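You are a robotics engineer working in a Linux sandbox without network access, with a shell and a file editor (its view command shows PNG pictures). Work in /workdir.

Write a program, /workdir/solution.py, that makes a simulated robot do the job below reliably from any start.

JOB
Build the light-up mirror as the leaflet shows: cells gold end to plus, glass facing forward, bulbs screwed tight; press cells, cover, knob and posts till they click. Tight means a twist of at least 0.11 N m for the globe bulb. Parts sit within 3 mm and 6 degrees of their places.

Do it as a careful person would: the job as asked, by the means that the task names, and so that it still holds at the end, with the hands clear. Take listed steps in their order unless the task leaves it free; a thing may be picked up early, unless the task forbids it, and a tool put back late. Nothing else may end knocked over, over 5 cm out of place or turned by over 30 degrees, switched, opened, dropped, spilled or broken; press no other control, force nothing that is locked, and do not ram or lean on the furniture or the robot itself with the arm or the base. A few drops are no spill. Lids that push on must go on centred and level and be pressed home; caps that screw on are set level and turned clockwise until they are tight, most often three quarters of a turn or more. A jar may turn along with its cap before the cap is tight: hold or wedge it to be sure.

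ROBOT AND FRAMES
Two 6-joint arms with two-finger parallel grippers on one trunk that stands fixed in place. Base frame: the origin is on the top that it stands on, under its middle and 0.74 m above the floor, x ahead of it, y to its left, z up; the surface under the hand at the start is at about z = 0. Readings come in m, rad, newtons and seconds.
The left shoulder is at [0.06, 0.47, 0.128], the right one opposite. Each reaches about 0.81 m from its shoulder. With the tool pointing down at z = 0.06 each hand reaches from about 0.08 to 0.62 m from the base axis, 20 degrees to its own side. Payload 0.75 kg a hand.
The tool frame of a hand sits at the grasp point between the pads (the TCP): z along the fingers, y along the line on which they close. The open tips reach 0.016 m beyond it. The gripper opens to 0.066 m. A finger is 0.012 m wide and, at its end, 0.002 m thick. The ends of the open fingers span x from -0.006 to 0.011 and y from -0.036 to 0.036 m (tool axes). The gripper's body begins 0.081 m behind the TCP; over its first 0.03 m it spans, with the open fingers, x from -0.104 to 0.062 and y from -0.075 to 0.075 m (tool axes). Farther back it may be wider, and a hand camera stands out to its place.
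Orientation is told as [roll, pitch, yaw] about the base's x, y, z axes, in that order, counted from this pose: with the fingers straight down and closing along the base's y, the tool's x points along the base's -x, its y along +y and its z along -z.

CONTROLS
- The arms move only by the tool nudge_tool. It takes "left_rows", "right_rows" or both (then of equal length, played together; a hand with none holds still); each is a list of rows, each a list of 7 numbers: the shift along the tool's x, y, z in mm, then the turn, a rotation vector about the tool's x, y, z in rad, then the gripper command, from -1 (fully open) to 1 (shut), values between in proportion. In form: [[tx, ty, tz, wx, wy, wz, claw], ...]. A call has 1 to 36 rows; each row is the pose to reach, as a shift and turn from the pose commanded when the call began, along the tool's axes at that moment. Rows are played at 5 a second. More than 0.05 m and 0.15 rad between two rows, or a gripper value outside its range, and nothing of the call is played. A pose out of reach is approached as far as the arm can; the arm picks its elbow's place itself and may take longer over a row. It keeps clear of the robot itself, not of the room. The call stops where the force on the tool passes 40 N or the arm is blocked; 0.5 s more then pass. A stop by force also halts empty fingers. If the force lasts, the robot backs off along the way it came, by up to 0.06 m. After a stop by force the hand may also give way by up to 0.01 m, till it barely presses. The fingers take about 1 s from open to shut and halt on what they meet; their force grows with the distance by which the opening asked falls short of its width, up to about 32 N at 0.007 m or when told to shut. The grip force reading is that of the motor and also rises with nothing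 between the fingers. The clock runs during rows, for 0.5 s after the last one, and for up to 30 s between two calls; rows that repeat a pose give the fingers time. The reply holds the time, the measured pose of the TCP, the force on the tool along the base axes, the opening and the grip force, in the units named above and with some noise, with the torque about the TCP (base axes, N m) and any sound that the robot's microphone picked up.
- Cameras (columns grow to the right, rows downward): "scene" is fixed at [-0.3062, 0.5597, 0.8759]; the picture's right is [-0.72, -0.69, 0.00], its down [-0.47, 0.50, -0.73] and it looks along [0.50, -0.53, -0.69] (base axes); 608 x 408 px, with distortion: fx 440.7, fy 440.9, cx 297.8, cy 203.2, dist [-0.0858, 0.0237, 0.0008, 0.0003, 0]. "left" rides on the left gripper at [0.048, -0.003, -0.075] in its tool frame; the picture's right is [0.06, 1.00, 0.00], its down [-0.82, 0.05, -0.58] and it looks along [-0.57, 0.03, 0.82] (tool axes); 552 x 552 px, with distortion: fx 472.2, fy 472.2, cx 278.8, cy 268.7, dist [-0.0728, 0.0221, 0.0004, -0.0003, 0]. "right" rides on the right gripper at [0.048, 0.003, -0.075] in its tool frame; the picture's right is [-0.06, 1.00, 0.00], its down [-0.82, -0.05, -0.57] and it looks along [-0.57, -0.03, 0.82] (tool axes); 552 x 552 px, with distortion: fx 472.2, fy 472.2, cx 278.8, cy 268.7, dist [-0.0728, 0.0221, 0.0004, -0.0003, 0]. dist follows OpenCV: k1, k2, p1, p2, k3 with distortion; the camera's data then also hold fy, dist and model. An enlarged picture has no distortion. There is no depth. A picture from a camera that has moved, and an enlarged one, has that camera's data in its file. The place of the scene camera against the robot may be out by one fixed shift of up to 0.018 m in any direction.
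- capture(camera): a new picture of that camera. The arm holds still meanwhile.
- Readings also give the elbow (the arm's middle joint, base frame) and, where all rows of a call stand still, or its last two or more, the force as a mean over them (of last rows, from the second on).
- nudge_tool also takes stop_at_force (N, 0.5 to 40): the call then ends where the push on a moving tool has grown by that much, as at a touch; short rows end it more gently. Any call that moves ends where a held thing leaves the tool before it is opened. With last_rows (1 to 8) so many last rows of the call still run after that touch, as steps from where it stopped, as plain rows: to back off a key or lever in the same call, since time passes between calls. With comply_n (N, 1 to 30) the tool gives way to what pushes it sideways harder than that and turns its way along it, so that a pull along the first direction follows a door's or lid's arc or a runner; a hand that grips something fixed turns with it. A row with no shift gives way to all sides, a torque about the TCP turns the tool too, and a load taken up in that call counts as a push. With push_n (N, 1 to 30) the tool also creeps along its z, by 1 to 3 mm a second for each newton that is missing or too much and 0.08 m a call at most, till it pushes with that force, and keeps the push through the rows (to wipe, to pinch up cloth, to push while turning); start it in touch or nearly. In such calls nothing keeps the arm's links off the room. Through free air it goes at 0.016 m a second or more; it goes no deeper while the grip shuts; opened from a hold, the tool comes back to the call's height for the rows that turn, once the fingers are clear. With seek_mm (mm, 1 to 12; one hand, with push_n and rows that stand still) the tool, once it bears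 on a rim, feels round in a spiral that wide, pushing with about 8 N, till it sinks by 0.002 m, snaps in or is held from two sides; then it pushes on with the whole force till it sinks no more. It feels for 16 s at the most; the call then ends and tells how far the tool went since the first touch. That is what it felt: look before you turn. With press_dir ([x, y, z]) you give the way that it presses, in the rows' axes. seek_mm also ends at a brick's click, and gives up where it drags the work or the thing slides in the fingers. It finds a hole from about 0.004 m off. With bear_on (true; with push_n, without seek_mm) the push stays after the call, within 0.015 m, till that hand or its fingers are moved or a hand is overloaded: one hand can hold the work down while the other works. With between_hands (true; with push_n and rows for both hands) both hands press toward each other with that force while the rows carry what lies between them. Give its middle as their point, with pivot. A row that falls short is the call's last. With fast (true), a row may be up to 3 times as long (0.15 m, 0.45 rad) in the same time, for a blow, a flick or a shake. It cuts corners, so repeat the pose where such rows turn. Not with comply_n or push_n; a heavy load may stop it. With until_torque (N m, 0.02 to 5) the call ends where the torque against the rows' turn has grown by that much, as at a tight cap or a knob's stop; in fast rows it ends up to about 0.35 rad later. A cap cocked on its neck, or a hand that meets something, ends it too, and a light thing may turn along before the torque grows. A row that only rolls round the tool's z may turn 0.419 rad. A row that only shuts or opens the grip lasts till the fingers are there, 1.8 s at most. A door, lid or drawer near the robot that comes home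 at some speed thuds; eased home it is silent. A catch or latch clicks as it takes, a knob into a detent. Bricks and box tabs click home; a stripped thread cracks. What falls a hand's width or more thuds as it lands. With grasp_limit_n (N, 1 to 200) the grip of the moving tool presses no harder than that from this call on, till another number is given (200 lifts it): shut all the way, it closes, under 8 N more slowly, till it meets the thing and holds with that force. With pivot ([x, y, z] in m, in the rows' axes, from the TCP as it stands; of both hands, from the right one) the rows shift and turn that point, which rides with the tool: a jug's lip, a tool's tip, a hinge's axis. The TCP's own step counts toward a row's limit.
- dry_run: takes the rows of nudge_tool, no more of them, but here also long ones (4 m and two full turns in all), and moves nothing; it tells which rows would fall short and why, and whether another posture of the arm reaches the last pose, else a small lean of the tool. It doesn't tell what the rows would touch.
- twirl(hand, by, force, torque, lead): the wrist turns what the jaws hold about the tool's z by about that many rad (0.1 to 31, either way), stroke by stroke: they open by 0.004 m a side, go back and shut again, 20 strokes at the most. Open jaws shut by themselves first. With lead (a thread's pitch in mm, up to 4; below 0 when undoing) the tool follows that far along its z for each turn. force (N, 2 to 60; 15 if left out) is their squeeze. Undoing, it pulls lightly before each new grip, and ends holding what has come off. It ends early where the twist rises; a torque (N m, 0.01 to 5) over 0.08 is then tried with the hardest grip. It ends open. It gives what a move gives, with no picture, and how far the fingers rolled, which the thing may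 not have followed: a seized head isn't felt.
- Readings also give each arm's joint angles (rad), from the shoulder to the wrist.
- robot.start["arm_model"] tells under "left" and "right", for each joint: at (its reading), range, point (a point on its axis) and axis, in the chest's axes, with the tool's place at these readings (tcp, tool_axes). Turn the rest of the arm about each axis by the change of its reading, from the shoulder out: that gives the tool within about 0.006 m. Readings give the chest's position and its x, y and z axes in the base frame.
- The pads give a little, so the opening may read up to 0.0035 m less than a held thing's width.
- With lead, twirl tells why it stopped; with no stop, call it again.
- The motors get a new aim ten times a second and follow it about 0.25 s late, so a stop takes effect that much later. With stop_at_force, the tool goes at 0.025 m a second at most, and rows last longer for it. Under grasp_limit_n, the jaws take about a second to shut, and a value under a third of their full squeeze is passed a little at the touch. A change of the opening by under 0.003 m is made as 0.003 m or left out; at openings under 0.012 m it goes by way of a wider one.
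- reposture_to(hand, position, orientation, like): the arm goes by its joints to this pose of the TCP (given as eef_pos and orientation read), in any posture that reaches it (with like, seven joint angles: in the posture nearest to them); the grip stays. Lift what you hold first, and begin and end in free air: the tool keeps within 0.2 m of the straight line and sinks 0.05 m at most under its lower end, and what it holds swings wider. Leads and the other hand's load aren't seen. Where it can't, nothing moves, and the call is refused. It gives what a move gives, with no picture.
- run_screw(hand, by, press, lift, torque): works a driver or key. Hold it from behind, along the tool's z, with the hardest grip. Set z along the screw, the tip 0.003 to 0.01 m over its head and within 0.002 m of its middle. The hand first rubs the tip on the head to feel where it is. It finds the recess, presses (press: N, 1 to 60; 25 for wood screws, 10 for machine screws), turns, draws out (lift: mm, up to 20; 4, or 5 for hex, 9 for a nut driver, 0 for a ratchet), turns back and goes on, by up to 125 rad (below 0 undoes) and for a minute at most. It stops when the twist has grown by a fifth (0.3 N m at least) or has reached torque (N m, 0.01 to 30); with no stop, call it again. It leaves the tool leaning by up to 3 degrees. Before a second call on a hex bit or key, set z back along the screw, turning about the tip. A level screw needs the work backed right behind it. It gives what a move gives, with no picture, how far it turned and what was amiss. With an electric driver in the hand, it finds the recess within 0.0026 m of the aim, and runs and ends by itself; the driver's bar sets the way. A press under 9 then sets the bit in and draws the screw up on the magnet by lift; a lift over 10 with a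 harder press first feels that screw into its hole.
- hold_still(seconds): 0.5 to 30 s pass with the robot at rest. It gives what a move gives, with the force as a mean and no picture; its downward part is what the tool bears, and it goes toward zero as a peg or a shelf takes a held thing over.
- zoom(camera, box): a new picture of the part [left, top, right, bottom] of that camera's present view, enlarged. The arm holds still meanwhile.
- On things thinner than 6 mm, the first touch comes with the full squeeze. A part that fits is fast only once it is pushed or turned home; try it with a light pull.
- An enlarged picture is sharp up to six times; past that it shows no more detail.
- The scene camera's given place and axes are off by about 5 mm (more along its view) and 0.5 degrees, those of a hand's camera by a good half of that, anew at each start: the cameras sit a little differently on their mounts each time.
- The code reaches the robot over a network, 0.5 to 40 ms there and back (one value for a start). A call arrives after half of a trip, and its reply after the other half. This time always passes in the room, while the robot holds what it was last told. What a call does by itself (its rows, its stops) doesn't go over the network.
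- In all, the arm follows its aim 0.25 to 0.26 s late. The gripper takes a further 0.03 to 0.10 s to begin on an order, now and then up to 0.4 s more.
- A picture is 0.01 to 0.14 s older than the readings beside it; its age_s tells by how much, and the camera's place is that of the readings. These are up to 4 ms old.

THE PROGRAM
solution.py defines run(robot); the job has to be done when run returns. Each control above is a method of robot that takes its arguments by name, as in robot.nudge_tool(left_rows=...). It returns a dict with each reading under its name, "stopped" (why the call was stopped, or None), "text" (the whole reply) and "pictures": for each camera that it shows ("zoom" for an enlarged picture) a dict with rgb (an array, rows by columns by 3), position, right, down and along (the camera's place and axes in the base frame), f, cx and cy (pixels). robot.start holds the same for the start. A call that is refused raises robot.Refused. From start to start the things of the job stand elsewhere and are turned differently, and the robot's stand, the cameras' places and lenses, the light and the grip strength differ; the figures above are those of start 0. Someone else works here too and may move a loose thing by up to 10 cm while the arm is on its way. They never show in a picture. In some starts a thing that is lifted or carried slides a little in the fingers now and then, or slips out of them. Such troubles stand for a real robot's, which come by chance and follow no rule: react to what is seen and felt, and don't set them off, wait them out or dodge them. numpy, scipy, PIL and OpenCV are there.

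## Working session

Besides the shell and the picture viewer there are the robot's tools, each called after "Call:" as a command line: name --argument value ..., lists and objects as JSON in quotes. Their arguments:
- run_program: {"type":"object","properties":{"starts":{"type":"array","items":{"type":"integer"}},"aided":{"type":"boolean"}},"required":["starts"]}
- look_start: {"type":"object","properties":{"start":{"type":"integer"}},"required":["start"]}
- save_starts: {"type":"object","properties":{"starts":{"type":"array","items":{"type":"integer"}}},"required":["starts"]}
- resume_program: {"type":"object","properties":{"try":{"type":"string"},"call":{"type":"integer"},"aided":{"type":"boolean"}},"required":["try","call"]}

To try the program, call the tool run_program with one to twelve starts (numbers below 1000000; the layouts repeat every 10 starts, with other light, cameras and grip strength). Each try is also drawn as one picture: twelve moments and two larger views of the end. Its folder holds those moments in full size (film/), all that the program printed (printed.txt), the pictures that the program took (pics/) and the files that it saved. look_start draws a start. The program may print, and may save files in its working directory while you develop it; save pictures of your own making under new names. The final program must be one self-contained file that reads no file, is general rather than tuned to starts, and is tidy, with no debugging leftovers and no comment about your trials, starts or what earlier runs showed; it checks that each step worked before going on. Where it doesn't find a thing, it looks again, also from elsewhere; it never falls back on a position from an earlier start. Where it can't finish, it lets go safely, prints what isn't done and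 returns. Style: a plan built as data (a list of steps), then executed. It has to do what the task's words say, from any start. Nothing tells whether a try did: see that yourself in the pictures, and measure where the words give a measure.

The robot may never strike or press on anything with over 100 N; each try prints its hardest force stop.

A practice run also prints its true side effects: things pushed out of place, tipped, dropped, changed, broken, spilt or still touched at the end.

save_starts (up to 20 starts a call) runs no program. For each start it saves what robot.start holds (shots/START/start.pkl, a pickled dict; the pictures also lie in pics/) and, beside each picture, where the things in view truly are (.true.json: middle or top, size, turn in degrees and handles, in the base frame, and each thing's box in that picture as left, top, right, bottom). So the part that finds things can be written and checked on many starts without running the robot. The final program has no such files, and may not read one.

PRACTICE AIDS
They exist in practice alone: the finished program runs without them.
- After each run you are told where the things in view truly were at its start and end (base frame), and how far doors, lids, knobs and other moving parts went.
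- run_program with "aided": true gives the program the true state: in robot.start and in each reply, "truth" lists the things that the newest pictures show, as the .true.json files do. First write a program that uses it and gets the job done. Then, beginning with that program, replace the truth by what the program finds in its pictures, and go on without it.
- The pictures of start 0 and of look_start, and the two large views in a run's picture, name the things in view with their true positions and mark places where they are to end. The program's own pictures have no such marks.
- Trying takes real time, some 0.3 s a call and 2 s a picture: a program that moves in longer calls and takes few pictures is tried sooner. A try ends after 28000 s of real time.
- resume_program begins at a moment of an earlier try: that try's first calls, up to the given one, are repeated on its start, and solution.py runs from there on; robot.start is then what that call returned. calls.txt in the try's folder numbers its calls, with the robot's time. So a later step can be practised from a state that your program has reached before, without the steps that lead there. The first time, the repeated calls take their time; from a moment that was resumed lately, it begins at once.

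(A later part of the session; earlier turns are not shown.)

```bash
cd /workdir && wc -l src/* && cat src/s5_job.py
```

```text
  107 src/dbg.py
    2 src/only.py
  586 src/s1_core.py
  146 src/s2_kit.py
  278 src/s3_arm.py
  172 src/s4_cell.py
  335 src/s5_job.py
 1626 total


# ---------------------------------------------------------------- the plan

@dataclass(frozen=True)
class Kind:
    """How a kind of part is held and fitted."""
    hold: tuple             # the point that lies between the pads
    width: float            # how wide the part is there
    lift: float             # how far it must rise to leave its tray
    depth: float            # how far above its seat it first meets what takes it
    marks: tuple            # the points of it that must find their way in
    shy: float = 3.0        # how far above its seat it may stop before it is pressed
    play: float = 0.8       # how far they may be off for a try
    headings: tuple = (90, -90)
    leans: tuple = (0, 10, 20, 28)
    sways: tuple = (0,)     # turns of the grasp about the part's x
    turns: tuple = (0,)     # turns about z that leave the part the same
    room: float = 9.0       # how far each finger stands off it on the way in


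ROUND, FOOT = tuple(range(0, 360, 30)), ((0, 0, 0),)
KINDS = {
    "cell": Kind((0, 0, 4), 18, 25, 23, ((0, -32, 0), (0, 32, 0)), 7),
    "cover": Kind((0, 0, 18), 12, 20, 6, ((0, -40, 0), (0, 40, 0)), turns=(0, 180)),
    "knob": Kind((0, 0, 11), 26, 25, 11, FOOT, headings=ROUND, turns=ROUND),
    "post": Kind((0, 0, 128), 20, 35, 24, FOOT, 6, turns=(0, 180)),
    "mirror": Kind((0, 0, 105), 6, 35, 131, ((0, -92, 0), (0, 92, 0)), play=1.2, leans=(18, 25, 10)),
    "rail": Kind((0, 0, 19), 32, 20, 11, ((0, -100, 0), (0, 100, 0)), turns=(0, 180)),
    "bulb": Kind((0, 0, 40.5), 33, 35, 7.5, FOOT, 2, headings=ROUND, turns=ROUND),
    "magnifier": Kind((0, 0, 70), 56, 35, 24, FOOT, 3, 0.8, (0, 180), (0, -15, 15, -25, 25), (0, -15, 15, -25, 25), room=5),
}


@dataclass(frozen=True)
class Step:
    action: str             # "press" till it clicks, "set" in, or "screw" tight
    part: str
    host: str
    seat: tuple             # where the part ends, in its host's frame


PLAN = [
    Step("press", "cell", "plinth", (-9.5, 62, 15)),
    Step("press", "cell", "plinth", (-40.5, 62, 15)),
    Step("press", "cover", "plinth", (-25, 62, 24)),
    Step("press", "knob", "plinth", (-30, -30, 30.5)),
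    Step("press", "post", "plinth", (45, -100, 6)),
    Step("press", "post", "plinth", (45, 100, 6)),
    Step("set", "mirror", "plinth", (45, 0, 30)),
    Step("set", "rail", "plinth", (45, 0, 150.2)),
    *[Step(action, "bulb", "rail", (0, y, z)) for y in (93, 31, -31, -93) for action, z in (("set", 23.5), ("screw", 15.4))],
    Step("set", "magnifier", "plinth", (-30, -92, 6)),
]


def lay_out(cell):
    """Puts the kit into the cell: the plinth, and the parts as they come in their two trays."""
    snug, lying = spread((0.6, 0.6, 0.15), (0.4, 0.4, 0.8)), spread((1, 1, 0.15), (0.2, 0.2, 1))
    plinth = cell.add("plinth", plinth_shape())
    small, large = cell.add("bulb tray", tray_shape()), cell.add("frame tray", tray_shape(half_y=88, top=24))
    for y in (43, -43):
        cell.add("cell", cell_shape(), small, pose((-14, y, 31)), lying)
    cell.add("cover", cover_shape(), small, pose((-88, 35, 22)), lying)
    cell.add("knob", knob_shape(), small, pose((-88, -55, 22)), lying)
    for x in (45, 105):
        for y in (40, -40):
            cell.add("bulb", bulb_shape(), small, pose((x, y, 6)), snug)
    for x in (85, -85):
        cell.add("post", post_shape(), large, pose((x, 0, 6)), snug)
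    cell.add("mirror", mirror_shape(), large, pose((0, 62, 6), Z * 90 * DEG), snug)
    cell.add("rail", rail_shape(), large, pose((0, -62, 24), Z * 90 * DEG), lying)
    cell.add("magnifier", magnifier_shape(), large, pose((0, 0, 6), Z * 90 * DEG), snug)
    return plinth, small, large


# ---------------------------------------------------------------- doing a step

IN_HAND = spread(1, 1.5)
STROKE = 2.8


class Fitting:
    """One part's way from its tray to its seat."""

    def __init__(self, cell, step, part, host):
        self.cell, self.vision, self.step, self.part, self.host = cell, cell.vision, step, part, host
        self.kind, self.seat = KINDS[step.part], pose(step.seat)
        self.arm = self.grasp = None

    def carry_out(self):
        if self.step.action == "screw":
            return self.screw()
        self.choose_grasp()
        self.fetch()
        self.insert()
        if self.step.action == "press":
            self.press()
        self.release()

    # taking

    def choose_grasp(self):
        """Picks the arm, the grasp and the turn of the seat with which both ends of the way can be reached."""
        kind, cell = self.kind, self.cell
        opening = kind.width + 2 * kind.room
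        for arm in cell.nearest_arms(self.part):
            at_tray = cell.gauge(arm, [self.part], opening, alone=True)
            at_seat = cell.gauge(arm, [self.part, self.host], kind.width + 4, alone=True)

            def strain(tool, rise, gap):
                joints = [arm.solve(raised(tool, height), margin=0.08) for height in (0, rise)]
                if any(j is None for j in joints) or min(map(gap, joints)) < 0.5:
                    return np.inf
                return abs(joints[0][5]) + max(0, 10 - gap(joints[0])) / 5

            for lean, sway in product(kind.leans, kind.sways):
                offers = []
                for heading in kind.headings:
                    grasp = pose(kind.hold, X * sway * DEG) @ pointing((0, 0, 0), heading, lean) @ pose((-2.5, 0, -8))
                    fetch = strain(self.part.pose @ grasp, kind.lift + 10, at_tray)
                    for turn in kind.turns if fetch < np.inf else ():
                        seat = pose(self.step.seat, Z * turn * DEG)
                        offers.append((fetch + strain(self.host.pose @ seat @ grasp, kind.depth + 30, at_seat), grasp, seat))
                cost, grasp, seat = min(offers, key=lambda offer: offer[0], default=(np.inf, None, None))
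                if cost < np.inf:
                    self.arm, self.grasp, self.seat = arm, grasp, seat
                    print("grasp", arm.side, f"{lean}/{sway}", show(grasp), show(seat))
                    return
        raise Trouble("no grasp is within reach")

    def see_part(self, span=None):
        if not self.vision.look(self.arm.camera, span and self.part.middle, span)[self.part].good:
            raise Trouble("it is not where it was")

    def close_in(self):
        """Brings the open fingers round the part."""
        kind, part, arm = self.kind, self.part, self.arm

        def above(height):
            return raised(part.pose @ self.grasp, height)
        top = part.shape.corners()[:, 2].max() - kind.hold[2] + 14
        arm.grip(OPEN)
        arm.travel(above(top + 25))
        part.link.loosen(FLAT)
        self.see_part()
        arm.grip(kind.width + 2 * kind.room)
        for _ in range(2):
            arm.steady(above(top), 1.0)
            self.see_part(150)
            miss = arm.pose[:3, 3] - above(top)[:3, 3]
            print("fetch miss", miss)
            if norm(miss[:2]) < 1.3:
                break
        arm.rise(above(0)[2, 3] - arm.pose[2, 3], 4)
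        miss = arm.pose[:3, 3] - above(0)[:3, 3]
        print("at grasp", miss)
        if norm(miss) > 4:
            raise Trouble("the fingers did not get round it")

    def fetch(self):
        kind, part, arm = self.kind, self.part, self.arm
        self.cell.withdraw(self.cell.other(arm))
        self.close_in()
        arm.grip(0)
        print("width", arm.width)
        if abs(arm.width - kind.width + 1.5) > 3.5:
            raise Trouble("the fingers missed it")
        part.parent.link.loosen(FLAT / 2)
        part.hang(arm, part.pose, spread(1.5, 2))
        arm.rise(kind.lift)
        self.check_hold()

    def check_hold(self):
        part, arm = self.part, self.arm
        if arm.width < self.kind.width - 5:
            raise Trouble("it slipped out of the fingers")
        part.link.loosen(IN_HAND)
        self.see_part()
        print("held", arm.width, show(inverse(part.pose) @ arm.pose @ inverse(self.grasp)))

    # putting in

    def above_seat(self, height):
        """The tool pose that holds the part that high above its seat."""
        return raised(self.host.pose @ self.seat, height) @ inverse(self.part.pose) @ self.arm.pose

    def misses(self):
        """How far each of the part's marks is from where it belongs."""
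        return apply(inverse(self.host.pose @ self.seat) @ self.part.pose, self.kind.marks) - self.kind.marks

    def height(self):
        return self.misses()[:, 2].max()

    def watch(self, height, wide=False):
        """Lets the free hand's camera see the part's marks, at about that height, against the host."""
        camera, place = self.cell.other(self.arm).camera, raised(self.host.pose @ self.seat, height + 6)
        length = norm(self.kind.marks[0])
        views = [(place[:3, 3], 220 + length)] if wide else []
        views += [(place[:3, 3], 90 + length)] if length < 50 else [(mark, 90) for mark in apply(place, self.kind.marks)]
        return [self.vision.look(camera, *view) for view in views]

    def viewpoints(self):
        """Takes the free hand from one place to the next from which it sees the seat."""
        target = apply(self.host.pose @ self.seat, Z * (self.kind.depth + 10))
        others = [self.arm.solve(self.above_seat(height)) for height in (0, self.kind.depth + 30)]
        others = [joints for joints in others if joints is not None]
        for _ in self.cell.tour(self.cell.other(self.arm), target, [self.part], 6, others=others):
            self.watch(self.kind.depth + 4, wide=True)
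            print("held", self.arm.width, show(inverse(self.part.pose) @ self.arm.pose @ inverse(self.grasp)))
            yield

    def insert(self):
        kind, arm = self.kind, self.arm
        arm.travel(self.above_seat(kind.depth + 25))
        arm.settle(self.above_seat(kind.depth + 12))
        self.check_hold()
        viewpoints = self.viewpoints()
        next(viewpoints, None)
        for attempt in range(12):
            if attempt % 3 == 0:
                next(viewpoints, None)
            probe = 0.3 * max(0, attempt - 3) * np.array([np.cos(2.4 * attempt), np.sin(2.4 * attempt), 0])
            for _ in range(3):
                arm.steady(pose(probe) @ self.above_seat(kind.depth + 3), kind.play, self.marks_in_hand())
                self.watch(kind.depth)
                print("hover", self.misses().ravel())
                if norm((self.misses() - probe)[:, :2], axis=1).max() < kind.play + 0.3:
                    break
            self.cell.heard.clear()
            if self.descend():
                return
            self.watch(self.height())
            print("stuck", self.misses().ravel())
            arm.rise(kind.depth + 8 - self.height())
        raise Trouble("it would not go in")

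    def marks_in_hand(self):
        return apply(inverse(self.arm.pose) @ self.part.pose, self.kind.marks)

    def descend(self):
        """Lowers the part bit by bit; tells whether it got to its seat without meeting anything."""
        aim = self.height()
        while aim > -0.9:
            inside = aim < self.kind.depth - 25
            drop = min(aim + 1, 14 if inside else 7)
            aim -= drop
            if not self.arm.rise(-drop, 3.5):
                return False
            print("  down", round(aim, 1), self.misses().ravel(), self.cell.heard)
            if self.height() > max(aim + (7 if inside else 3.5), self.kind.shy):
                return False
        return True

    def press(self):
        self.arm.bear_down(self.part.pose[:3, 3], lambda force: self.cell.heard)
        if not self.cell.heard:
            raise Trouble("it did not click")

    def release(self):
        part, arm = self.part, self.arm
        place = part.pose
        place[2, 3] -= self.misses()[:, 2].mean()
        part.hang(self.host, place, spread(1, 1))
        self.cell.things[0].link.loosen(FLAT / 3)
        arm.grip(arm.width + 6)
        arm.rise(part.shape.corners()[:, 2].max() - self.kind.hold[2] + 22)
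        arm.grip(OPEN)
        self.vision.look(arm.camera)
        self.watch(0)
        print("left", show(inverse(self.host.pose @ self.seat) @ part.pose))

    def screw(self):
        cell, part = self.cell, self.part
        self.arm = arm = cell.nearest_arms(part)[0]
        cell.withdraw(cell.other(arm))
        outward = np.arctan2(*(part.pose[:3, 3] - arm.pivots[0])[1::-1]) / DEG
        self.grasp = inverse(part.pose) @ pointing(apply(part.pose, self.kind.hold) + Z * 4, outward)
        self.close_in()
        arm.roll(-STROKE / 2)
        for stroke in range(12):
            arm.grip(0, 16)
            free = arm.roll(STROKE, 1.3 * (stroke < 7), 0.1, until_torque=0.15)
            tell(self, 'stroke')
            if not free:
                break
            arm.grip(self.kind.width + 9)
            arm.roll(-STROKE)
        arm.grip(0)
        tight = not arm.roll(0.4, 0, 0.02, until_torque=0.2)
        tell(self, f'tight {tight}')
        DBG.get('more', lambda s: 0)(self)
        arm.grip(self.kind.width + 12)
        arm.rise(40)
        arm.grip(OPEN)
        part.hang(self.host, self.host.pose @ self.seat, spread((0.5, 0.5, 2), 1))
        self.vision.look(arm.camera)
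        print("screwed", show(inverse(self.host.pose @ self.seat) @ part.pose))


def get_bearings(cell, holders):
    """Finds the holders, and lets each hand learn its errors by seeing them from several sides."""
    plinth = holders[0]
    cell.survey(holders)
    size = np.array([-1, 1])
    cell.backdrop = [(plinth.pose, Solid([(x, y, z) for x, z in ((160, 0), (400, 0), (400, 275), (285, 275)) for y in 220 * size]))]
    for arm in cell.arms:
        cell.calibrate(arm)
    for arm in cell.arms:
        tray = min(holders[1:], key=lambda t: norm(t.pose[:3, 3] - arm.pivots[0]))
        for holder, count, distances in ((plinth, 1, (330, 290)), (plinth, 3, (230, 280)), (tray, 2, (310, 360))):
            target = apply(holder.pose, Z * 30)
            for _ in cell.tour(arm, target, [holder], count, distances, (45, 60, 75), 45):
                picture = cell.vision.snap(arm.camera)
                if count == 1 or not cell.vision.fit(picture)[holder].good:
                    cell.vision.acquire(picture, [holder] + cell.contents(holder), holder.pose, 70, np.arange(-12, 13, 3) * DEG, 3)
        print(arm.side, arm.offsets.error / DEG, arm.base.error, arm.camera.link.error * (1, 1, 1, 57, 57, 57))
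        cell.withdraw(arm)


def do_step(cell, holders, step):
    host = next(t for t in cell.things if t.name == step.host)
    if step.action == "screw":
        part = min(cell.contents(host), key=lambda t: norm(t.pose[:3, 3] - apply(host.pose, step.seat)))
    else:
        part = next(t for t in cell.things if t.name == step.part and t.parent in holders[1:])
    Fitting(cell, step, part, host).carry_out()


def run(robot):
    cell = Cell(robot)
    holders = lay_out(cell)
    get_bearings(cell, holders)
    for step in PLAN:
        do_step(cell, holders, step)
```

```bash
cd /workdir && cat src/s3_arm.py src/s4_cell.py src/dbg.py src/only.py
```

```text
# ---------------------------------------------------------------- arms

JOINTS = [0, 1, 3, 4, 5, 6]
STIFFNESS = np.array([43, 265, 227, 15, 74, 10]) * 1000.0       # N mm per rad
SLACK = np.array([1.2, 1.2, 1.5, 4, 4, 4]) / 1000               # joint errors that change with the posture
OPEN = 66.0
FINGERS_DOWN = turned(Y, np.pi)
FINGER = [(x, y, 16) for x in (-2.5, 9.7) for y in (-0.8, 3.8)] + [(x, y, -15) for x in (-14, 17) for y in (0, 17)] \
    + [(x, y, z) for x in (-28, 31) for y in (2, 27) for z in (-48, -80)]
FINGER_BALLS = np.array([(3.5, 2, 11, 4.5), (3, 4, 3, 7), (2, 8, -12, 11), (-9, 12, -32, 13), (11, 12, -32, 13),
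                         (-15, 14, -55, 15), (17, 14, -55, 15)])
HAND_BALLS = np.array([(x, y, -92, 17) for x in (-9, 9) for y in (-62, -37, -12, 12, 37, 62)]
                      + [(48, 0, -78, 15), (-78, 14, -122, 30), (-78, -14, -122, 30), (0, 0, -130, 36), (0, 0, -180, 40)])


def pointing(place, heading, lean=0.0):
    """A tool pose whose camera looks towards heading and whose fingers lean that way (degrees)."""
    return pose(place, Z * heading * DEG) @ turned(Y, -lean * DEG) @ FINGERS_DOWN


def reading(reply, side):
    roll, pitch, yaw = reply[side + "_orientation"]
    place = np.array(reply[side + "_eef_pos"]) * 1000
    return pose(place, Z * yaw) @ turned(Y, pitch) @ turned(X, roll) @ FINGERS_DOWN


class Arm:
    """One arm. Poses are true poses of the tool, as far as they are known; joints are as the motors read."""

    def __init__(self, cell, side):
        start, belief = cell.robot.start, cell.belief
        model, chest = start["arm_model"][side], np.array(start["chest position"]) * 1000
        self.cell, self.side = cell, side
        self.home, self.limits = np.array(model["at"])[JOINTS], np.array(model["range"])[JOINTS]
        self.pivots = np.array(model["point"])[JOINTS] * 1000 + chest
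        self.axes = np.array([unit(axis) for axis in np.array(model["axis"])[JOINTS]])
        self.twists = np.array([np.r_[np.c_[np.cross(np.eye(3), axis), np.cross(pivot, axis)], np.zeros((1, 4))]
                                for pivot, axis in zip(self.pivots, self.axes)])
        self.tool = frame(*model["tool_axes"], np.array(model["tcp"]) * 1000 + chest)
        self.base = Link(belief, np.eye(4), spread((3, 3, 2), (0.5, 0.5, 0.7)))
        self.offsets = Link(belief, np.eye(4), np.array([1, 1, 1, 3, 3, 3]) * DEG)
        self.slack = Link(belief, np.eye(4), SLACK)
        self.camera = Camera(belief, side, start["pictures"][side], self, reading(start, side), spread(2, 0.4))
        self.joints = self.home
        self.read(start)
        self.aim, self.lag, self.trend, self.command = self.joints, np.zeros(6), np.zeros(6), None
        self.drag = np.array([[-3, -26, -9, -3, -4, -3], [3, 0, 5, 3, 4, 3]]) / 1000
        self.opening, self.adrift = OPEN, True

    # kinematics

    def _chain(self, joints):
        """The tool's pose, and a point on and the axis of each joint."""
        angles = (joints - self.home)[:, None, None]
        steps = np.eye(4) + np.sin(angles) * self.twists + (1 - np.cos(angles)) * self.twists @ self.twists
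        for k in range(1, 6):
            steps[k] = steps[k - 1] @ steps[k]
        pivots = (steps[:, :3, :3] @ self.pivots[:, :, None])[..., 0] + steps[:, :3, 3]
        return steps[5] @ self.tool, pivots, (steps[:, :3, :3] @ self.axes[:, :, None])[..., 0]

    def _invert(self, goal, joints):
        for _ in range(25):
            m, pivots, axes = self._chain(joints)
            miss = np.r_[goal[:3, 3] - m[:3, 3], rotation_vector(goal @ inverse(m))]
            if norm(miss[:3]) < 0.01 and norm(miss[3:]) < 5e-5:
                return joints
            step = np.linalg.lstsq(np.c_[np.cross(axes, m[:3, 3] - pivots), axes].T, miss, rcond=None)[0]
            joints = joints + step * min(1, 0.4 / abs(step).max())
        return None

    def _true_chain(self, joints):
        base = pose(self.base.error[:3], self.base.error[3:])
        m, pivots, axes = self._chain(joints + self.offsets.error + self.slack.error)
        return base @ m, apply(base, pivots), axes @ base[:3, :3].T

    def locate(self):
        m, pivots, axes = self._true_chain(self.joints)
        jacobian = self.base.after(None)[1]
        jacobian[:, self.offsets.at] = jacobian[:, self.slack.at] = np.c_[np.cross(pivots, axes), axes].T
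        return m, jacobian

    def pose_at(self, joints):
        return self._true_chain(joints)[0]

    @property
    def pose(self):
        return self.pose_at(self.joints)

    def solve(self, goal, near=None, margin=0.04):
        """The joints that truly put the tool at goal, or None."""
        error = self.offsets.error + self.slack.error
        if near is None:
            bearing = np.arctan2(*(goal[:2, 3] - self.pivots[0, :2])[::-1])
            sideways = pose(turn=-Z * bearing)[:3, :3] @ goal[:3, 1]
            roll = np.arctan2(-sideways[0], sideways[1]) * -(self.axes[5] @ self.tool[:3, 2])
            near = np.array([bearing * self.axes[0, 2], 0, 1.8, 0, 1.3, roll])
        joints = self._invert(inverse(pose(self.base.error[:3], self.base.error[3:])) @ goal, near + error)
        return joints - error if joints is not None and self.allows(joints - error, margin) else None

    def allows(self, joints, margin):
        """Whether the joints are within their ranges, with wrist and elbow bent."""
        inside = (joints > self.limits[:, 0] + margin) & (joints < self.limits[:, 1] - margin)
        return inside.all() and joints[4] > 0.2 and joints[2] > 0.15

    # the room that it takes

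    def balls(self, joints, opening=None):
        """Balls (centre, radius) that enclose the fingers, the rest of the hand and the arm."""
        m, pivots, _ = self._true_chain(joints)
        half = (self.width if opening is None else opening) / 2
        hand = np.vstack([(FINGER_BALLS + (0, half, 0, 0)) * (1, k, 1, 1) for k in (1, -1)] + [HAND_BALLS])
        limbs = [np.linspace(pivots[a], pivots[b], 6) for a, b in ((1, 2), (2, 4))]
        return np.vstack([np.c_[apply(m, hand[:, :3]), hand[:, 3]], np.c_[np.vstack(limbs), np.full(12, 42)]])

    def bodies(self, camera):
        """What of this arm may stand in a camera's way, as poses with solids."""
        m = self.pose
        bodies = [(m @ pose(Y * k * self.width / 2), [solid]) for k, solid in zip((1, -1), FINGER_SOLIDS)]
        if camera is not self.camera:
            _, pivots, _ = self._true_chain(self.joints)
            limbs = [Solid(np.vstack([p + corners([-38] * 3, [38] * 3) for p in pivots[[a, b]]])) for a, b in ((1, 2), (2, 4))]
            bodies += [(m, HAND_SOLIDS), (np.eye(4), limbs)]
        return bodies

    # moving

    def read(self, reply):
        joints = np.array(reply[self.side + "_joint angles"])[JOINTS]
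        finer = self._invert(reading(reply, self.side), joints)
        joints = finer if finer is not None and abs(finer - joints).max() < 0.02 else joints
        self.slack.fade(np.exp(-norm(joints - self.joints) / 0.7), SLACK)
        self.joints, self.width = joints, reply[self.side + "_width"] * 1000

    def synchronise(self):
        """Makes the commanded pose known, in free air."""
        m = self._chain(self.joints)[0]
        r = (m @ FINGERS_DOWN)[:3, :3]
        angles = [np.arctan2(r[2, 1], r[2, 2]), -np.arcsin(r[2, 0]), np.arctan2(r[1, 0], r[0, 0])]
        self.aim, self.lag = self.joints, np.zeros(6)
        self.cell.call("reposture_to", hand=self.side, position=list(m[:3, 3] / 1000), orientation=angles,
                       like=list(np.insert(self.joints, 2, 0)))
        self.command, self.adrift = m, False

    def _drag(self, joints):
        """How far the command must lead each joint against friction, going down and going up."""
        pivots = self._chain(joints)[1]
        return self.drag * (1, norm((pivots[4] - pivots[1])[:2]) / 400, 1, 1, 1, 1)

    def play(self, path, leads=None, **options):
        """Plays one row for each set of joints. The command leads them by their friction, and further by leads."""
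        commands, last = [], self.command
        for k, joints in enumerate(path):
            self.aim, self.trend = joints, np.clip(self.trend + joints - self.aim, -0.001, 0.001)
            self.lag = np.select([self.trend <= -0.001, self.trend >= 0.001], self._drag(joints), self.lag)
            lead = self.lag + (0 if leads is None else leads[k])
            command = self._chain(np.clip(joints + lead, *(self.limits + (0.012, -0.012)).T))[0]
            step = inverse(last) @ command
            count = int(max(norm(step[:3, 3]) / 48, norm(rotation_vector(step)) / 0.145)) + 1
            commands += [last @ pose(step[:3, 3] * i / count, rotation_vector(step) * i / count) for i in range(1, count + 1)]
            commands[-1] = last = command
        for first in range(0, len(commands), 36):
            steps = [inverse(self.command) @ command for command in commands[first:first + 36]]
            rows = [[*map(float, np.r_[s[:3, 3], rotation_vector(s)]), 1 - self.opening / 33] for s in steps]
            reply = self.cell.call("nudge_tool", **{self.side + "_rows": rows}, **options)
            self.command = commands[first + len(steps) - 1]
            if reply["stopped"] or "out of reach" in reply["text"]:
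                self.lose_track()
                return False
        return True

    def lose_track(self):
        """After a stop, the commanded pose is known only roughly."""
        self.command, self.aim, self.lag = self._chain(self.joints)[0], self.joints, np.zeros(6)
        self.adrift = True

    def grip(self, opening, force=200):
        self.opening = float(np.clip(opening, 0, OPEN))
        for _ in range(3):
            before = self.width
            self.cell.call("nudge_tool", **{self.side + "_rows": [[0, 0, 0, 0, 0, 0, 1 - self.opening / 33]] * 2},
                           grasp_limit_n=force)
            if abs(self.width - self.opening) < 1.5 or abs(self.width - before) < 0.5:
                break

    def straight(self, goal, step=6.0):
        """The joints along a straight line from the present aim to goal."""
        start = self.pose_at(self.aim)
        way = inverse(start) @ goal
        count = int(max(norm(way[:3, 3]) / step, norm(rotation_vector(way)) * 150 / step)) + 1
        path = [self.aim]
        for share in np.arange(1, count + 1) / count:
            path.append(self.solve(start @ pose(way[:3, 3] * share, rotation_vector(way) * share), path[-1], 0.015))
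            if path[-1] is None:
                raise NoWay(f"the {self.side} arm cannot reach")
        return path[1:]

    def slide(self, goal, step=6.0):
        path = self.straight(goal, step)
        return self.play(path + path[-1:])

    def rise(self, height, step=6.0):
        return self.slide(raised(self.pose_at(self.aim), height), step)

    def settle(self, goal, sway=0.02):
        """Comes to rest at goal from a little above, with every joint turning the way it will on going down,
        and learns from the miss how the friction holds the joints back."""
        joints, above = self.solve(goal, self.aim, 0.02), self.solve(raised(goal, 10), self.aim, 0.0)
        if joints is None or above is None:
            raise NoWay(f"the {self.side} arm cannot reach")
        back = 1.5 * (above - joints)
        back = np.where(back < -0.002, -1, 1) * np.maximum(abs(back), sway * np.array([0.8, 0.6, 0.8, 1, 1, 1]))
        if self.pose_at(joints + back)[2, 3] < goal[2, 3] + 6:
            back += above - joints
        start = np.clip(joints + back, *(self.limits + (0.012, -0.012)).T)
        path = list(np.linspace(self.aim, start, 4)[1:]) + list(np.linspace(start, joints, 8)) + [joints]
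        if self.play(path):
            way = (back < 0).astype(int), np.arange(6)
            scale = self._drag(np.array(joints))[0] / self.drag[0]
            self.drag[way] += np.clip(0.5 * (joints - self.joints) / scale, -0.012, 0.012)
            self.drag[0] = np.minimum(self.drag[0], self.drag[1] - 0.001)

    def steady(self, goal, play, marks=((0, 0, 0),)):
        """Settles again and again, till these points of the tool frame lie within play of their aim, seen from above."""
        for attempt in range(8):
            self.settle(goal)
            miss = apply(self.pose, marks) - apply(goal, marks)
            print("   steady", miss.ravel(), (self.joints - self.aim) * 1000)
            if norm(miss[:, :2], axis=1).max() < play * (0.8 + attempt / 10) and abs(miss[:, 2]).max() < 2.5:
                break

    def roll(self, angle, drop=0.0, step=0.3, **options):
        """Turns the last joint clockwise, seen from above, while the hand sinks by drop. False if it was stopped."""
        end = self.solve(raised(self.pose_at(self.aim), -drop), self.aim, 0.0) if drop else self.aim
        end = end + np.eye(6)[5] * angle * np.sign(self.axes[5] @ self.tool[:3, 2])
        path = list(np.linspace(self.aim, end, int(abs(angle) / step) + 2)[1:])
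        return self.play(path + path[-1:], **options)

    def bear_down(self, at, until):
        """Bears down ever harder on the point at, without straying sideways, until that function is true."""
        place, trim, lead = self.pose_at(self.aim), np.zeros(6), np.zeros(6)
        for force in range(6, 49, 3):
            joints = self.solve(raised(place, self.pose[2, 3] - place[2, 3]), self.aim, 0.0)
            if until(force) or joints is None:
                break
            _, pivots, axes = self._true_chain(joints)
            trim += 0.5 * (joints - self.joints)
            before, lead = lead, joints - self.aim + trim - force * np.cross(axes, at - pivots)[:, 2] / STIFFNESS
            if not self.play([self.aim] * 4, [(before + lead) / 2] + [lead] * 3):
                return
            print("press", force, self.pose[:3, 3] - place[:3, 3], self.cell.heard, DBG['reply'][self.side + "_ft_force"])
        self.play([self.aim] * 3, [lead / 2, 0, 0])

    def travel(self, goal):
        """Goes to goal through free air."""
        joints = self.solve(goal)
        if joints is None:
            raise NoWay(f"the {self.side} arm cannot reach")
        if self.adrift:
            self.synchronise()
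        path, last = [], self.aim
        for stop in self.cell.route(self, joints):
            path += list(np.linspace(last, stop, int(self.span(last, stop) / 38) + 2)[1:])
            last = stop
        path[-1:] = list(np.linspace(path[-2] if len(path) > 1 else self.aim, joints, 3)[1:])
        if not self.play(path + [joints]):
            raise Trouble(f"the {self.side} arm was stopped on its way")

    def span(self, a, b):
        """About how far the hand goes between two sets of joints."""
        reach = norm((self._chain((a + b) / 2)[0][:3, 3] - self.pivots[0])[:2])
        return norm((b - a) * (reach, reach, 350, 280, 280, 280))


FINGER_SOLIDS = [Solid(np.array(FINGER) * (1, k, 1)) for k in (1, -1)]
HAND_SOLIDS = [Solid(corners(*box)) for box in (((-24, -78, -106), (24, 78, -74)), ((20, -14, -100), (66, 14, -64)),
< truncated lines 278-296 >
...sion = Vision(robot, self.belief)
        self.vision.arms, self.things = self.arms, self.vision.things
        self.heard, self.backdrop, self.chance = [], [], np.random.default_rng(0)

    def call(self, control, **arguments):
        reply = getattr(self.robot, control)(**arguments)
        for arm in self.arms:
            arm.read(reply)
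        if reply.get("heard"):
            self.heard.append(reply["heard"])
        return reply

    def add(self, name, shape, parent=None, place=np.eye(4), deviation=FLAT):
        self.things.append(Thing(self.belief, name, shape, parent, place, deviation))
        return self.things[-1]

    def other(self, arm):
        return self.arms[1 - self.arms.index(arm)]

    def nearest_arms(self, thing):
        return sorted(self.arms, key=lambda arm: norm(arm.pivots[0] - thing.pose[:3, 3]))

    def contents(self, holder):
        return [thing for thing in self.things if thing.parent is holder]

    # keeping clear

    def gauge(self, arm, ignore=(), opening=None, others=(), alone=False):
        """A function that tells, for joints of the arm, the least gap between it (with its load) and all else."""
        load = self.contents(arm)
        solids = [(t.pose, s) for t in self.things if t.known and t not in (*load, *ignore) for s in t.shape.solids]
        faces = [solid.faces @ inverse(place) for place, solid in solids + self.backdrop] + [np.array([[0, 0, 1, 0]])]
        firsts, faces = np.cumsum([0] + [len(f) for f in faces[:-1]]), np.vstack(faces)
        other = self.other(arm)
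        postures = () if alone else (other.joints, *others)
        fixed = np.vstack([POLE] + [other.balls(joints) + (0, 0, 0, 10) for joints in postures])
        carried = [apply(inverse(arm.pose) @ t.pose, t.shape.outline(AFAR)[0][::9]) for t in load if t not in ignore]
        carried = np.vstack(carried + [np.zeros((0, 3))])

        def gap(joints):
            balls = arm.balls(joints, opening)
            if len(carried):
                balls = np.vstack([balls, np.c_[apply(arm.pose_at(joints), carried), np.zeros(len(carried))]])
            centres, radii = balls[:, :3], balls[:, 3]
            to_solids = np.maximum.reduceat(centres @ faces[:, :3].T + faces[:, 3], firsts, axis=1).min(1)
            to_balls = (cdist(centres, fixed[:, :3]) - fixed[:, 3]).min(1)
            return (np.minimum(to_solids, to_balls) - radii).min()
        return gap

    def route(self, arm, goal):
        """Stops, in joints, of a way to goal that keeps clear of everything."""
        gap = self.gauge(arm)
        start = arm.aim
        least = [min(22, gap(end) - 1.5) for end in (start, goal)]

        def clear(a, b):
            count = int(arm.span(a, b) / 12) + 2
            for joints in self.chance.permutation(np.linspace(a, b, count)):
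                room = gap(joints)
                if room < 22 and all(room < low + 0.15 * arm.span(end, joints) for end, low in zip((start, goal), least)):
                    return False
            return True

        def exits(end):
            """Joints, above and nearer to the shoulder, that can be reached straight from end."""
            m = arm.pose_at(end)
            inward = (arm.pivots[0] - m[:3, 3]) * (1, 1, 0)
            shifts = [Z * up + inward * share for up in (15, 45, 90, 140, 200) for share in (0, 0.12, 0.3)]
            found = [arm.solve(pose(shift) @ m, end) for shift in shifts]
            return [end] + [joints for joints in found if joints is not None and clear(end, joints)]

        if clear(start, goal):
            return [goal]
        ups, downs = exits(start), exits(goal)
        ways = [[up, down] for up in ups for down in downs]
        for scatter in (0.1, 0.2, 0.3, 0.4, 0.5):
            for way in sorted(ways, key=lambda w: sum(map(arm.span, [start, *w], [*w, goal]))):
                if all(map(clear, way, way[1:])):
                    return [*way, goal]
            ways = []
            for _ in range(80):
                up, down = self.chance.choice(ups), self.chance.choice(downs)
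                between = up + (down - up) * self.chance.uniform(0, 1, 6) + self.chance.normal(0, scatter, 6) * (1, 1, 1, 0, 1, 0)
                ways += [[up, between, down]] if arm.allows(between, 0.05) else []
        raise NoWay(f"the {arm.side} arm has no free way")

    def withdraw(self, arm):
        """Takes an arm to its own side, out of the other's way."""
        side = np.sign(arm.pivots[0, 1])
        rest = pointing(arm.pivots[0] * (1, 1, 0) + (230, -side * 90, 290), -side * 35)
        if norm(arm.pose[:3, 3] - rest[:3, 3]) > 40:
            arm.travel(rest)

    # looking

    def view(self, arm, target, bearing, elevation, distance):
        """The tool pose from which the arm's camera sees target, looking towards bearing and down by elevation."""
        forward = pose(turn=Z * bearing * DEG)[:3, :3] @ (np.cos(elevation * DEG), 0, -np.sin(elevation * DEG))
        tool = pointing((0, 0, 0), bearing, 90 - elevation - 33)
        return pose(target - forward * distance - apply(tool, arm.camera.link.anchor[:3, 3])) @ tool

    def tour(self, arm, target, things, count, distances=(170, 215, 270), elevations=(20, 35, 50, 65), margin=22, others=()):
        """Takes the arm to well separated places from which it sees most of the things near target, and yields at each."""
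        gap = self.gauge(arm, others=others)
        points = np.vstack([apply(t.pose, t.shape.outline(AFAR)[0]) for t in things])
        points = points[np.argsort(norm(points - target, axis=1))[:len(points) // 2:3]]
        bodies = [(t.pose, t.shape.solids) for t in self.things if t.known and t not in things]
        bodies += self.other(arm).bodies(arm.camera)
        outward = np.arctan2(*(target - arm.pivots[0])[1::-1]) / DEG
        offers = []
        for bearing in outward + np.arange(-75, 76, 15):
            for elevation in elevations:
                for distance in distances:
                    tool = self.view(arm, target, bearing, elevation, distance)
                    joints = arm.solve(tool, margin=0.1)
                    room = 0 if joints is None or joints[4] < 0.35 else gap(joints)
                    if room < margin:
                        continue
                    eye = (tool @ arm.camera.link.anchor)[:3, 3]
                    merit = (0.05 + unhidden(eye, points, bodies).mean()) * (distances[0] / distance) ** 0.8
                    merit *= (1 - abs(elevation - elevations[1]) / 150) * min(1, room / 50) ** 0.4
                    offers.append((merit, unit(eye - target), tool))
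                    break
        seen = []
        while offers and len(seen) < count:
            offers.sort(key=lambda offer: offer[0] * min([1.0] + [norm(offer[1] - direction) for direction in seen]))
            _, direction, tool = offers.pop()
            try:
                arm.travel(tool)
            except NoWay:
                continue
            seen.append(direction)
            yield

    def calibrate(self, arm):
        """Finds how the hand's camera sits against the fingers."""
        fingers = Thing(self.belief, "fingers", None, arm, pose(), spread(0.05, 0.02))
        fingers.known = True
        for opening in (OPEN, 36):
            arm.grip(opening)
            fingers.shape = finger_shape(arm.width)
            self.vision.arms = []
            self.vision.fit(self.vision.snap(arm.camera), [fingers])
            self.vision.arms = self.arms
        arm.grip(OPEN)

    def survey(self, holders):
        """Finds the holders and what is in them from afar."""
        middle, reach = WORK_AREA
        picture = self.vision.snap(self.scene, middle, 700)
        for holder in holders:
            holder.hang(None, pose(middle * (1, 1, 0)), FLAT)
            group = [holder] + self.contents(holder)
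            if not self.vision.acquire(picture, group, pose(middle), reach, np.arange(-36, 37, 4) * DEG, 5, FLAT * 30):
                print("not seen from afar:", holder.name)


import pickle, time, os
np.set_printoptions(precision=2, suppress=True, linewidth=170)
DBG = dict(n=0, tag='', log=[], keep=True, dir='.')
def overlay(vision, picture, sights=None):
    im = picture.rgb[..., ::-1].copy()
    for t in ([t for t in vision.things if t.known] + [t for t in (sights or {}) if t not in vision.things]):
        m = vision._visible(picture, t, t.pose)[0]
        if m.sum() < 2: continue
        px = vision._trace(picture, t, t.pose, m)[1].round().astype(int)
        im[px[:, 1], px[:, 0]] = (0, 255, 0) if sights is None or sights[t].good else (0, 0, 255)
    return im if picture.camera.name == 'scene' else im[::-1, ::-1].copy()
def said(sights): return ' '.join(f'{t.name[:6]}:{s.length:.0f}/{s.edges:.2f}/{s.colour:.2f}' + ('' if s.good else '!') for t, s in sights.items() if s.length > 0)
def record(vision, picture, sights, what=''):
    DBG['n'] += 1; n = DBG['n']
    ok, jpg = cv2.imencode('.jpg', overlay(vision, picture, sights), [1, 90])
    cam = picture.camera
    DBG['log'].append(dict(n=n, tag=DBG['tag'], what=what, cam=cam.name, over=jpg, raw=cv2.imencode('.png', picture.rgb)[1] if DBG['keep'] else None,
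        f=picture.focal, c=picture.centre, pose=cam.pose, text=said(sights or {}),
        things=[(t.name, t.pose, sights[t].good if sights else None, getattr(t.parent, 'name', getattr(t.parent, 'side', None))) for t in vision.things if t.known],
        arms=[(a.pose, a.width, a.joints) for a in vision.arms]))
    print(f'  #{n} {cam.name[0]} {what}', said(sights or {}))
_fit, _acq = Vision.fit, Vision.acquire
def fit_(self, picture, things=None, start=None, widest=14):
    s = _fit(self, picture, things, start, widest)
    if not DBG.get('in'): record(self, picture, s)
    return s
def acq_(self, picture, things, *a, **k):
    DBG['in'] = True; t = time.time()
    r = _acq(self, picture, things, *a, **k); DBG['in'] = False
    record(self, picture, defaultdict(Sight, {t: self.judge(picture, t) for t in things if t.known}), f'acquire {things[0].name} {r} {time.time()-t:.0f}s')
    return r
Vision.fit, Vision.acquire = fit_, acq_
def show(m): return np.r_[m[:3, 3], rotation_vector(m) / DEG].round(1)
TXT = []
def dump():
    pickle.dump(DBG.get('calls'), open(DBG['dir'] + '/calls.pkl', 'wb'))
    pickle.dump(DBG['log'], open(DBG['dir'] + '/log.pkl', 'wb')); open(DBG['dir'] + '/dbg.txt', 'w').write('\n'.join(TXT) + '\n')
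_call = Cell.call
def call_(self, control, **k):
    r = _call(self, control, **k); DBG['reply'] = r
    for a in self.arms:
        if a.side + '_rows' in k and a.command is not None:
            row = k[a.side + '_rows'][-1]; _, piv, ax = a._chain(a.joints); m = a._chain(a.joints)[0]
            J = np.c_[np.cross(ax, m[:3, 3] - piv) / 1000, ax]
            DBG.setdefault('calls', []).append(dict(n=self.robot.n, tag=DBG['tag'], side=a.side, cmd=a._invert(a.command @ pose(row[:3], row[3:6]), a.joints), q=a.joints, aim=a.aim, rows=len(k[a.side + '_rows']),
                tau=J @ np.r_[r[a.side + '_ft_force'], r[a.side + '_wrist_torque']], F=r[a.side + '_ft_force'], J=J))
    odd = {a: b for a, b in r.items() if not any(w in a for w in ('eef', 'orient', 'force', 'torque', 'width', 'joint', 'elbow', 'chest', 'clock', 'text', 'pictures', 'truth', 'arm_model', 'allow')) and b}
    if odd: print('   !', control, odd)
    return r
Cell.call = call_
_print = print
def print(*a):
    s = ' '.join(str(np.round(x, 2)) if isinstance(x, float) else str(x) for x in a); TXT.append(s.replace('array', ''))
    if DBG.get('echo'): _print(TXT[-1])
class Counter:
    def __init__(self, robot, start, n): self.robot, self.start, self.n, self.Refused = robot, start, n, robot.Refused
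    def __getattr__(self, name):
        def f(**k):
            self.n += 1
            DBG['last'] = getattr(self.robot, name)(**k)
            return DBG['last']
        return f
ARMKEYS = 'joints aim lag command drag opening adrift width'.split()
def save_state(cell, k):
    nodes = cell.things + cell.arms
    st = {a: b for a, b in cell.robot.start.items() if a != 'pictures'}
    st['pictures'] = {n: {**p, 'rgb': p['rgb'].shape} if not isinstance(p['rgb'], tuple) else p for n, p in cell.robot.start['pictures'].items()}
    DBG.setdefault('states', {})[k] = dict(call=cell.robot.n, start=st, mean=cell.belief.mean.copy(), cov=cell.belief.cov.astype(np.float64).copy(),
        things=[(t.link.anchor.copy(), t.known, nodes.index(t.parent) if t.parent else None) for t in cell.things],
        arms=[{a: np.copy(getattr(arm, a)) if isinstance(getattr(arm, a), np.ndarray) else getattr(arm, a) for a in ARMKEYS} for arm in cell.arms],
        backdrop=[(p, s.corners) for p, s in cell.backdrop])
    pickle.dump(DBG['states'], open(DBG['dir'] + '/states.pkl', 'wb'))
def restore(cell, S):
    nodes = cell.things + cell.arms
    cell.belief.mean, cell.belief.cov = S['mean'], S['cov']
    for t, (a, k, p) in zip(cell.things, S['things']): t.link.anchor, t.known, t.parent = a, k, (None if p is None else nodes[p])
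    for arm, d in zip(cell.arms, S['arms']): arm.__dict__.update(d)
    cell.backdrop = [(p, Solid(c)) for p, c in S['backdrop']]
STATE = None
def only(robot): return range(17)
_do_step, _bearings, _Cell, _run = do_step, get_bearings, Cell, run
def do_step(cell, holders, step):
    k = next(i for i, s in enumerate(PLAN) if s is step)
    if k not in only(cell.robot) or (STATE and k < STATE['k']): return
    save_state(cell, k); DBG['tag'] = f"{k}{step.part}"; print('==', k, step.part, 'call', cell.robot.n, DBG.get('reply', {}).get('clock'))
    _do_step(cell, holders, step); save_state(cell, k + 1); dump()
def get_bearings(cell, holders):
    DBG['cell'] = cell
    if STATE: restore(cell, STATE)
    else: _bearings(cell, holders); print([show(h.pose) for h in holders])
def run(robot):
    import traceback
    t = time.time(); start, n = robot.start, 0
    if STATE:
        start, n = dict(STATE['start']), STATE['call']
        start['pictures'] = {a: {**p, 'rgb': np.zeros(p['rgb'], np.uint8)} for a, p in start['pictures'].items()}
    try: _run(Counter(robot, start, n))
    except Exception as e: TXT.append(traceback.format_exc()); _print('EXC', DBG['tag'], repr(e))
    _print('real', int(time.time() - t), 'pics', DBG['n']); dump()
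def tell(job, w):
    arm = job.arm; r = DBG['reply']
    print(w, 'j6', round(arm.joints[5], 3), 'T', r[arm.side + '_wrist_torque'][2], 'w', arm.width, r[arm.side + '_gripper_force'], arm.pose[:3, 3] - (job.part.pose @ job.grasp)[:3, 3], r['stopped'] or '')
    if 'truth' in r:
        job.vision.snap(arm.camera)
        print('    ', [(t['name'][-6:], t['centre'], t['yaw'], t['tilt']) for t in DBG['last'].get('truth', []) if 'globe' in t['name'] and norm(np.array(t['centre']) * 1000 - job.part.middle) < 25 or 'plinth' in t['name']])
def only(robot):
    return range(17) if robot.start['pictures']['scene']['position'][1] > 0 else range(4, 17)
```

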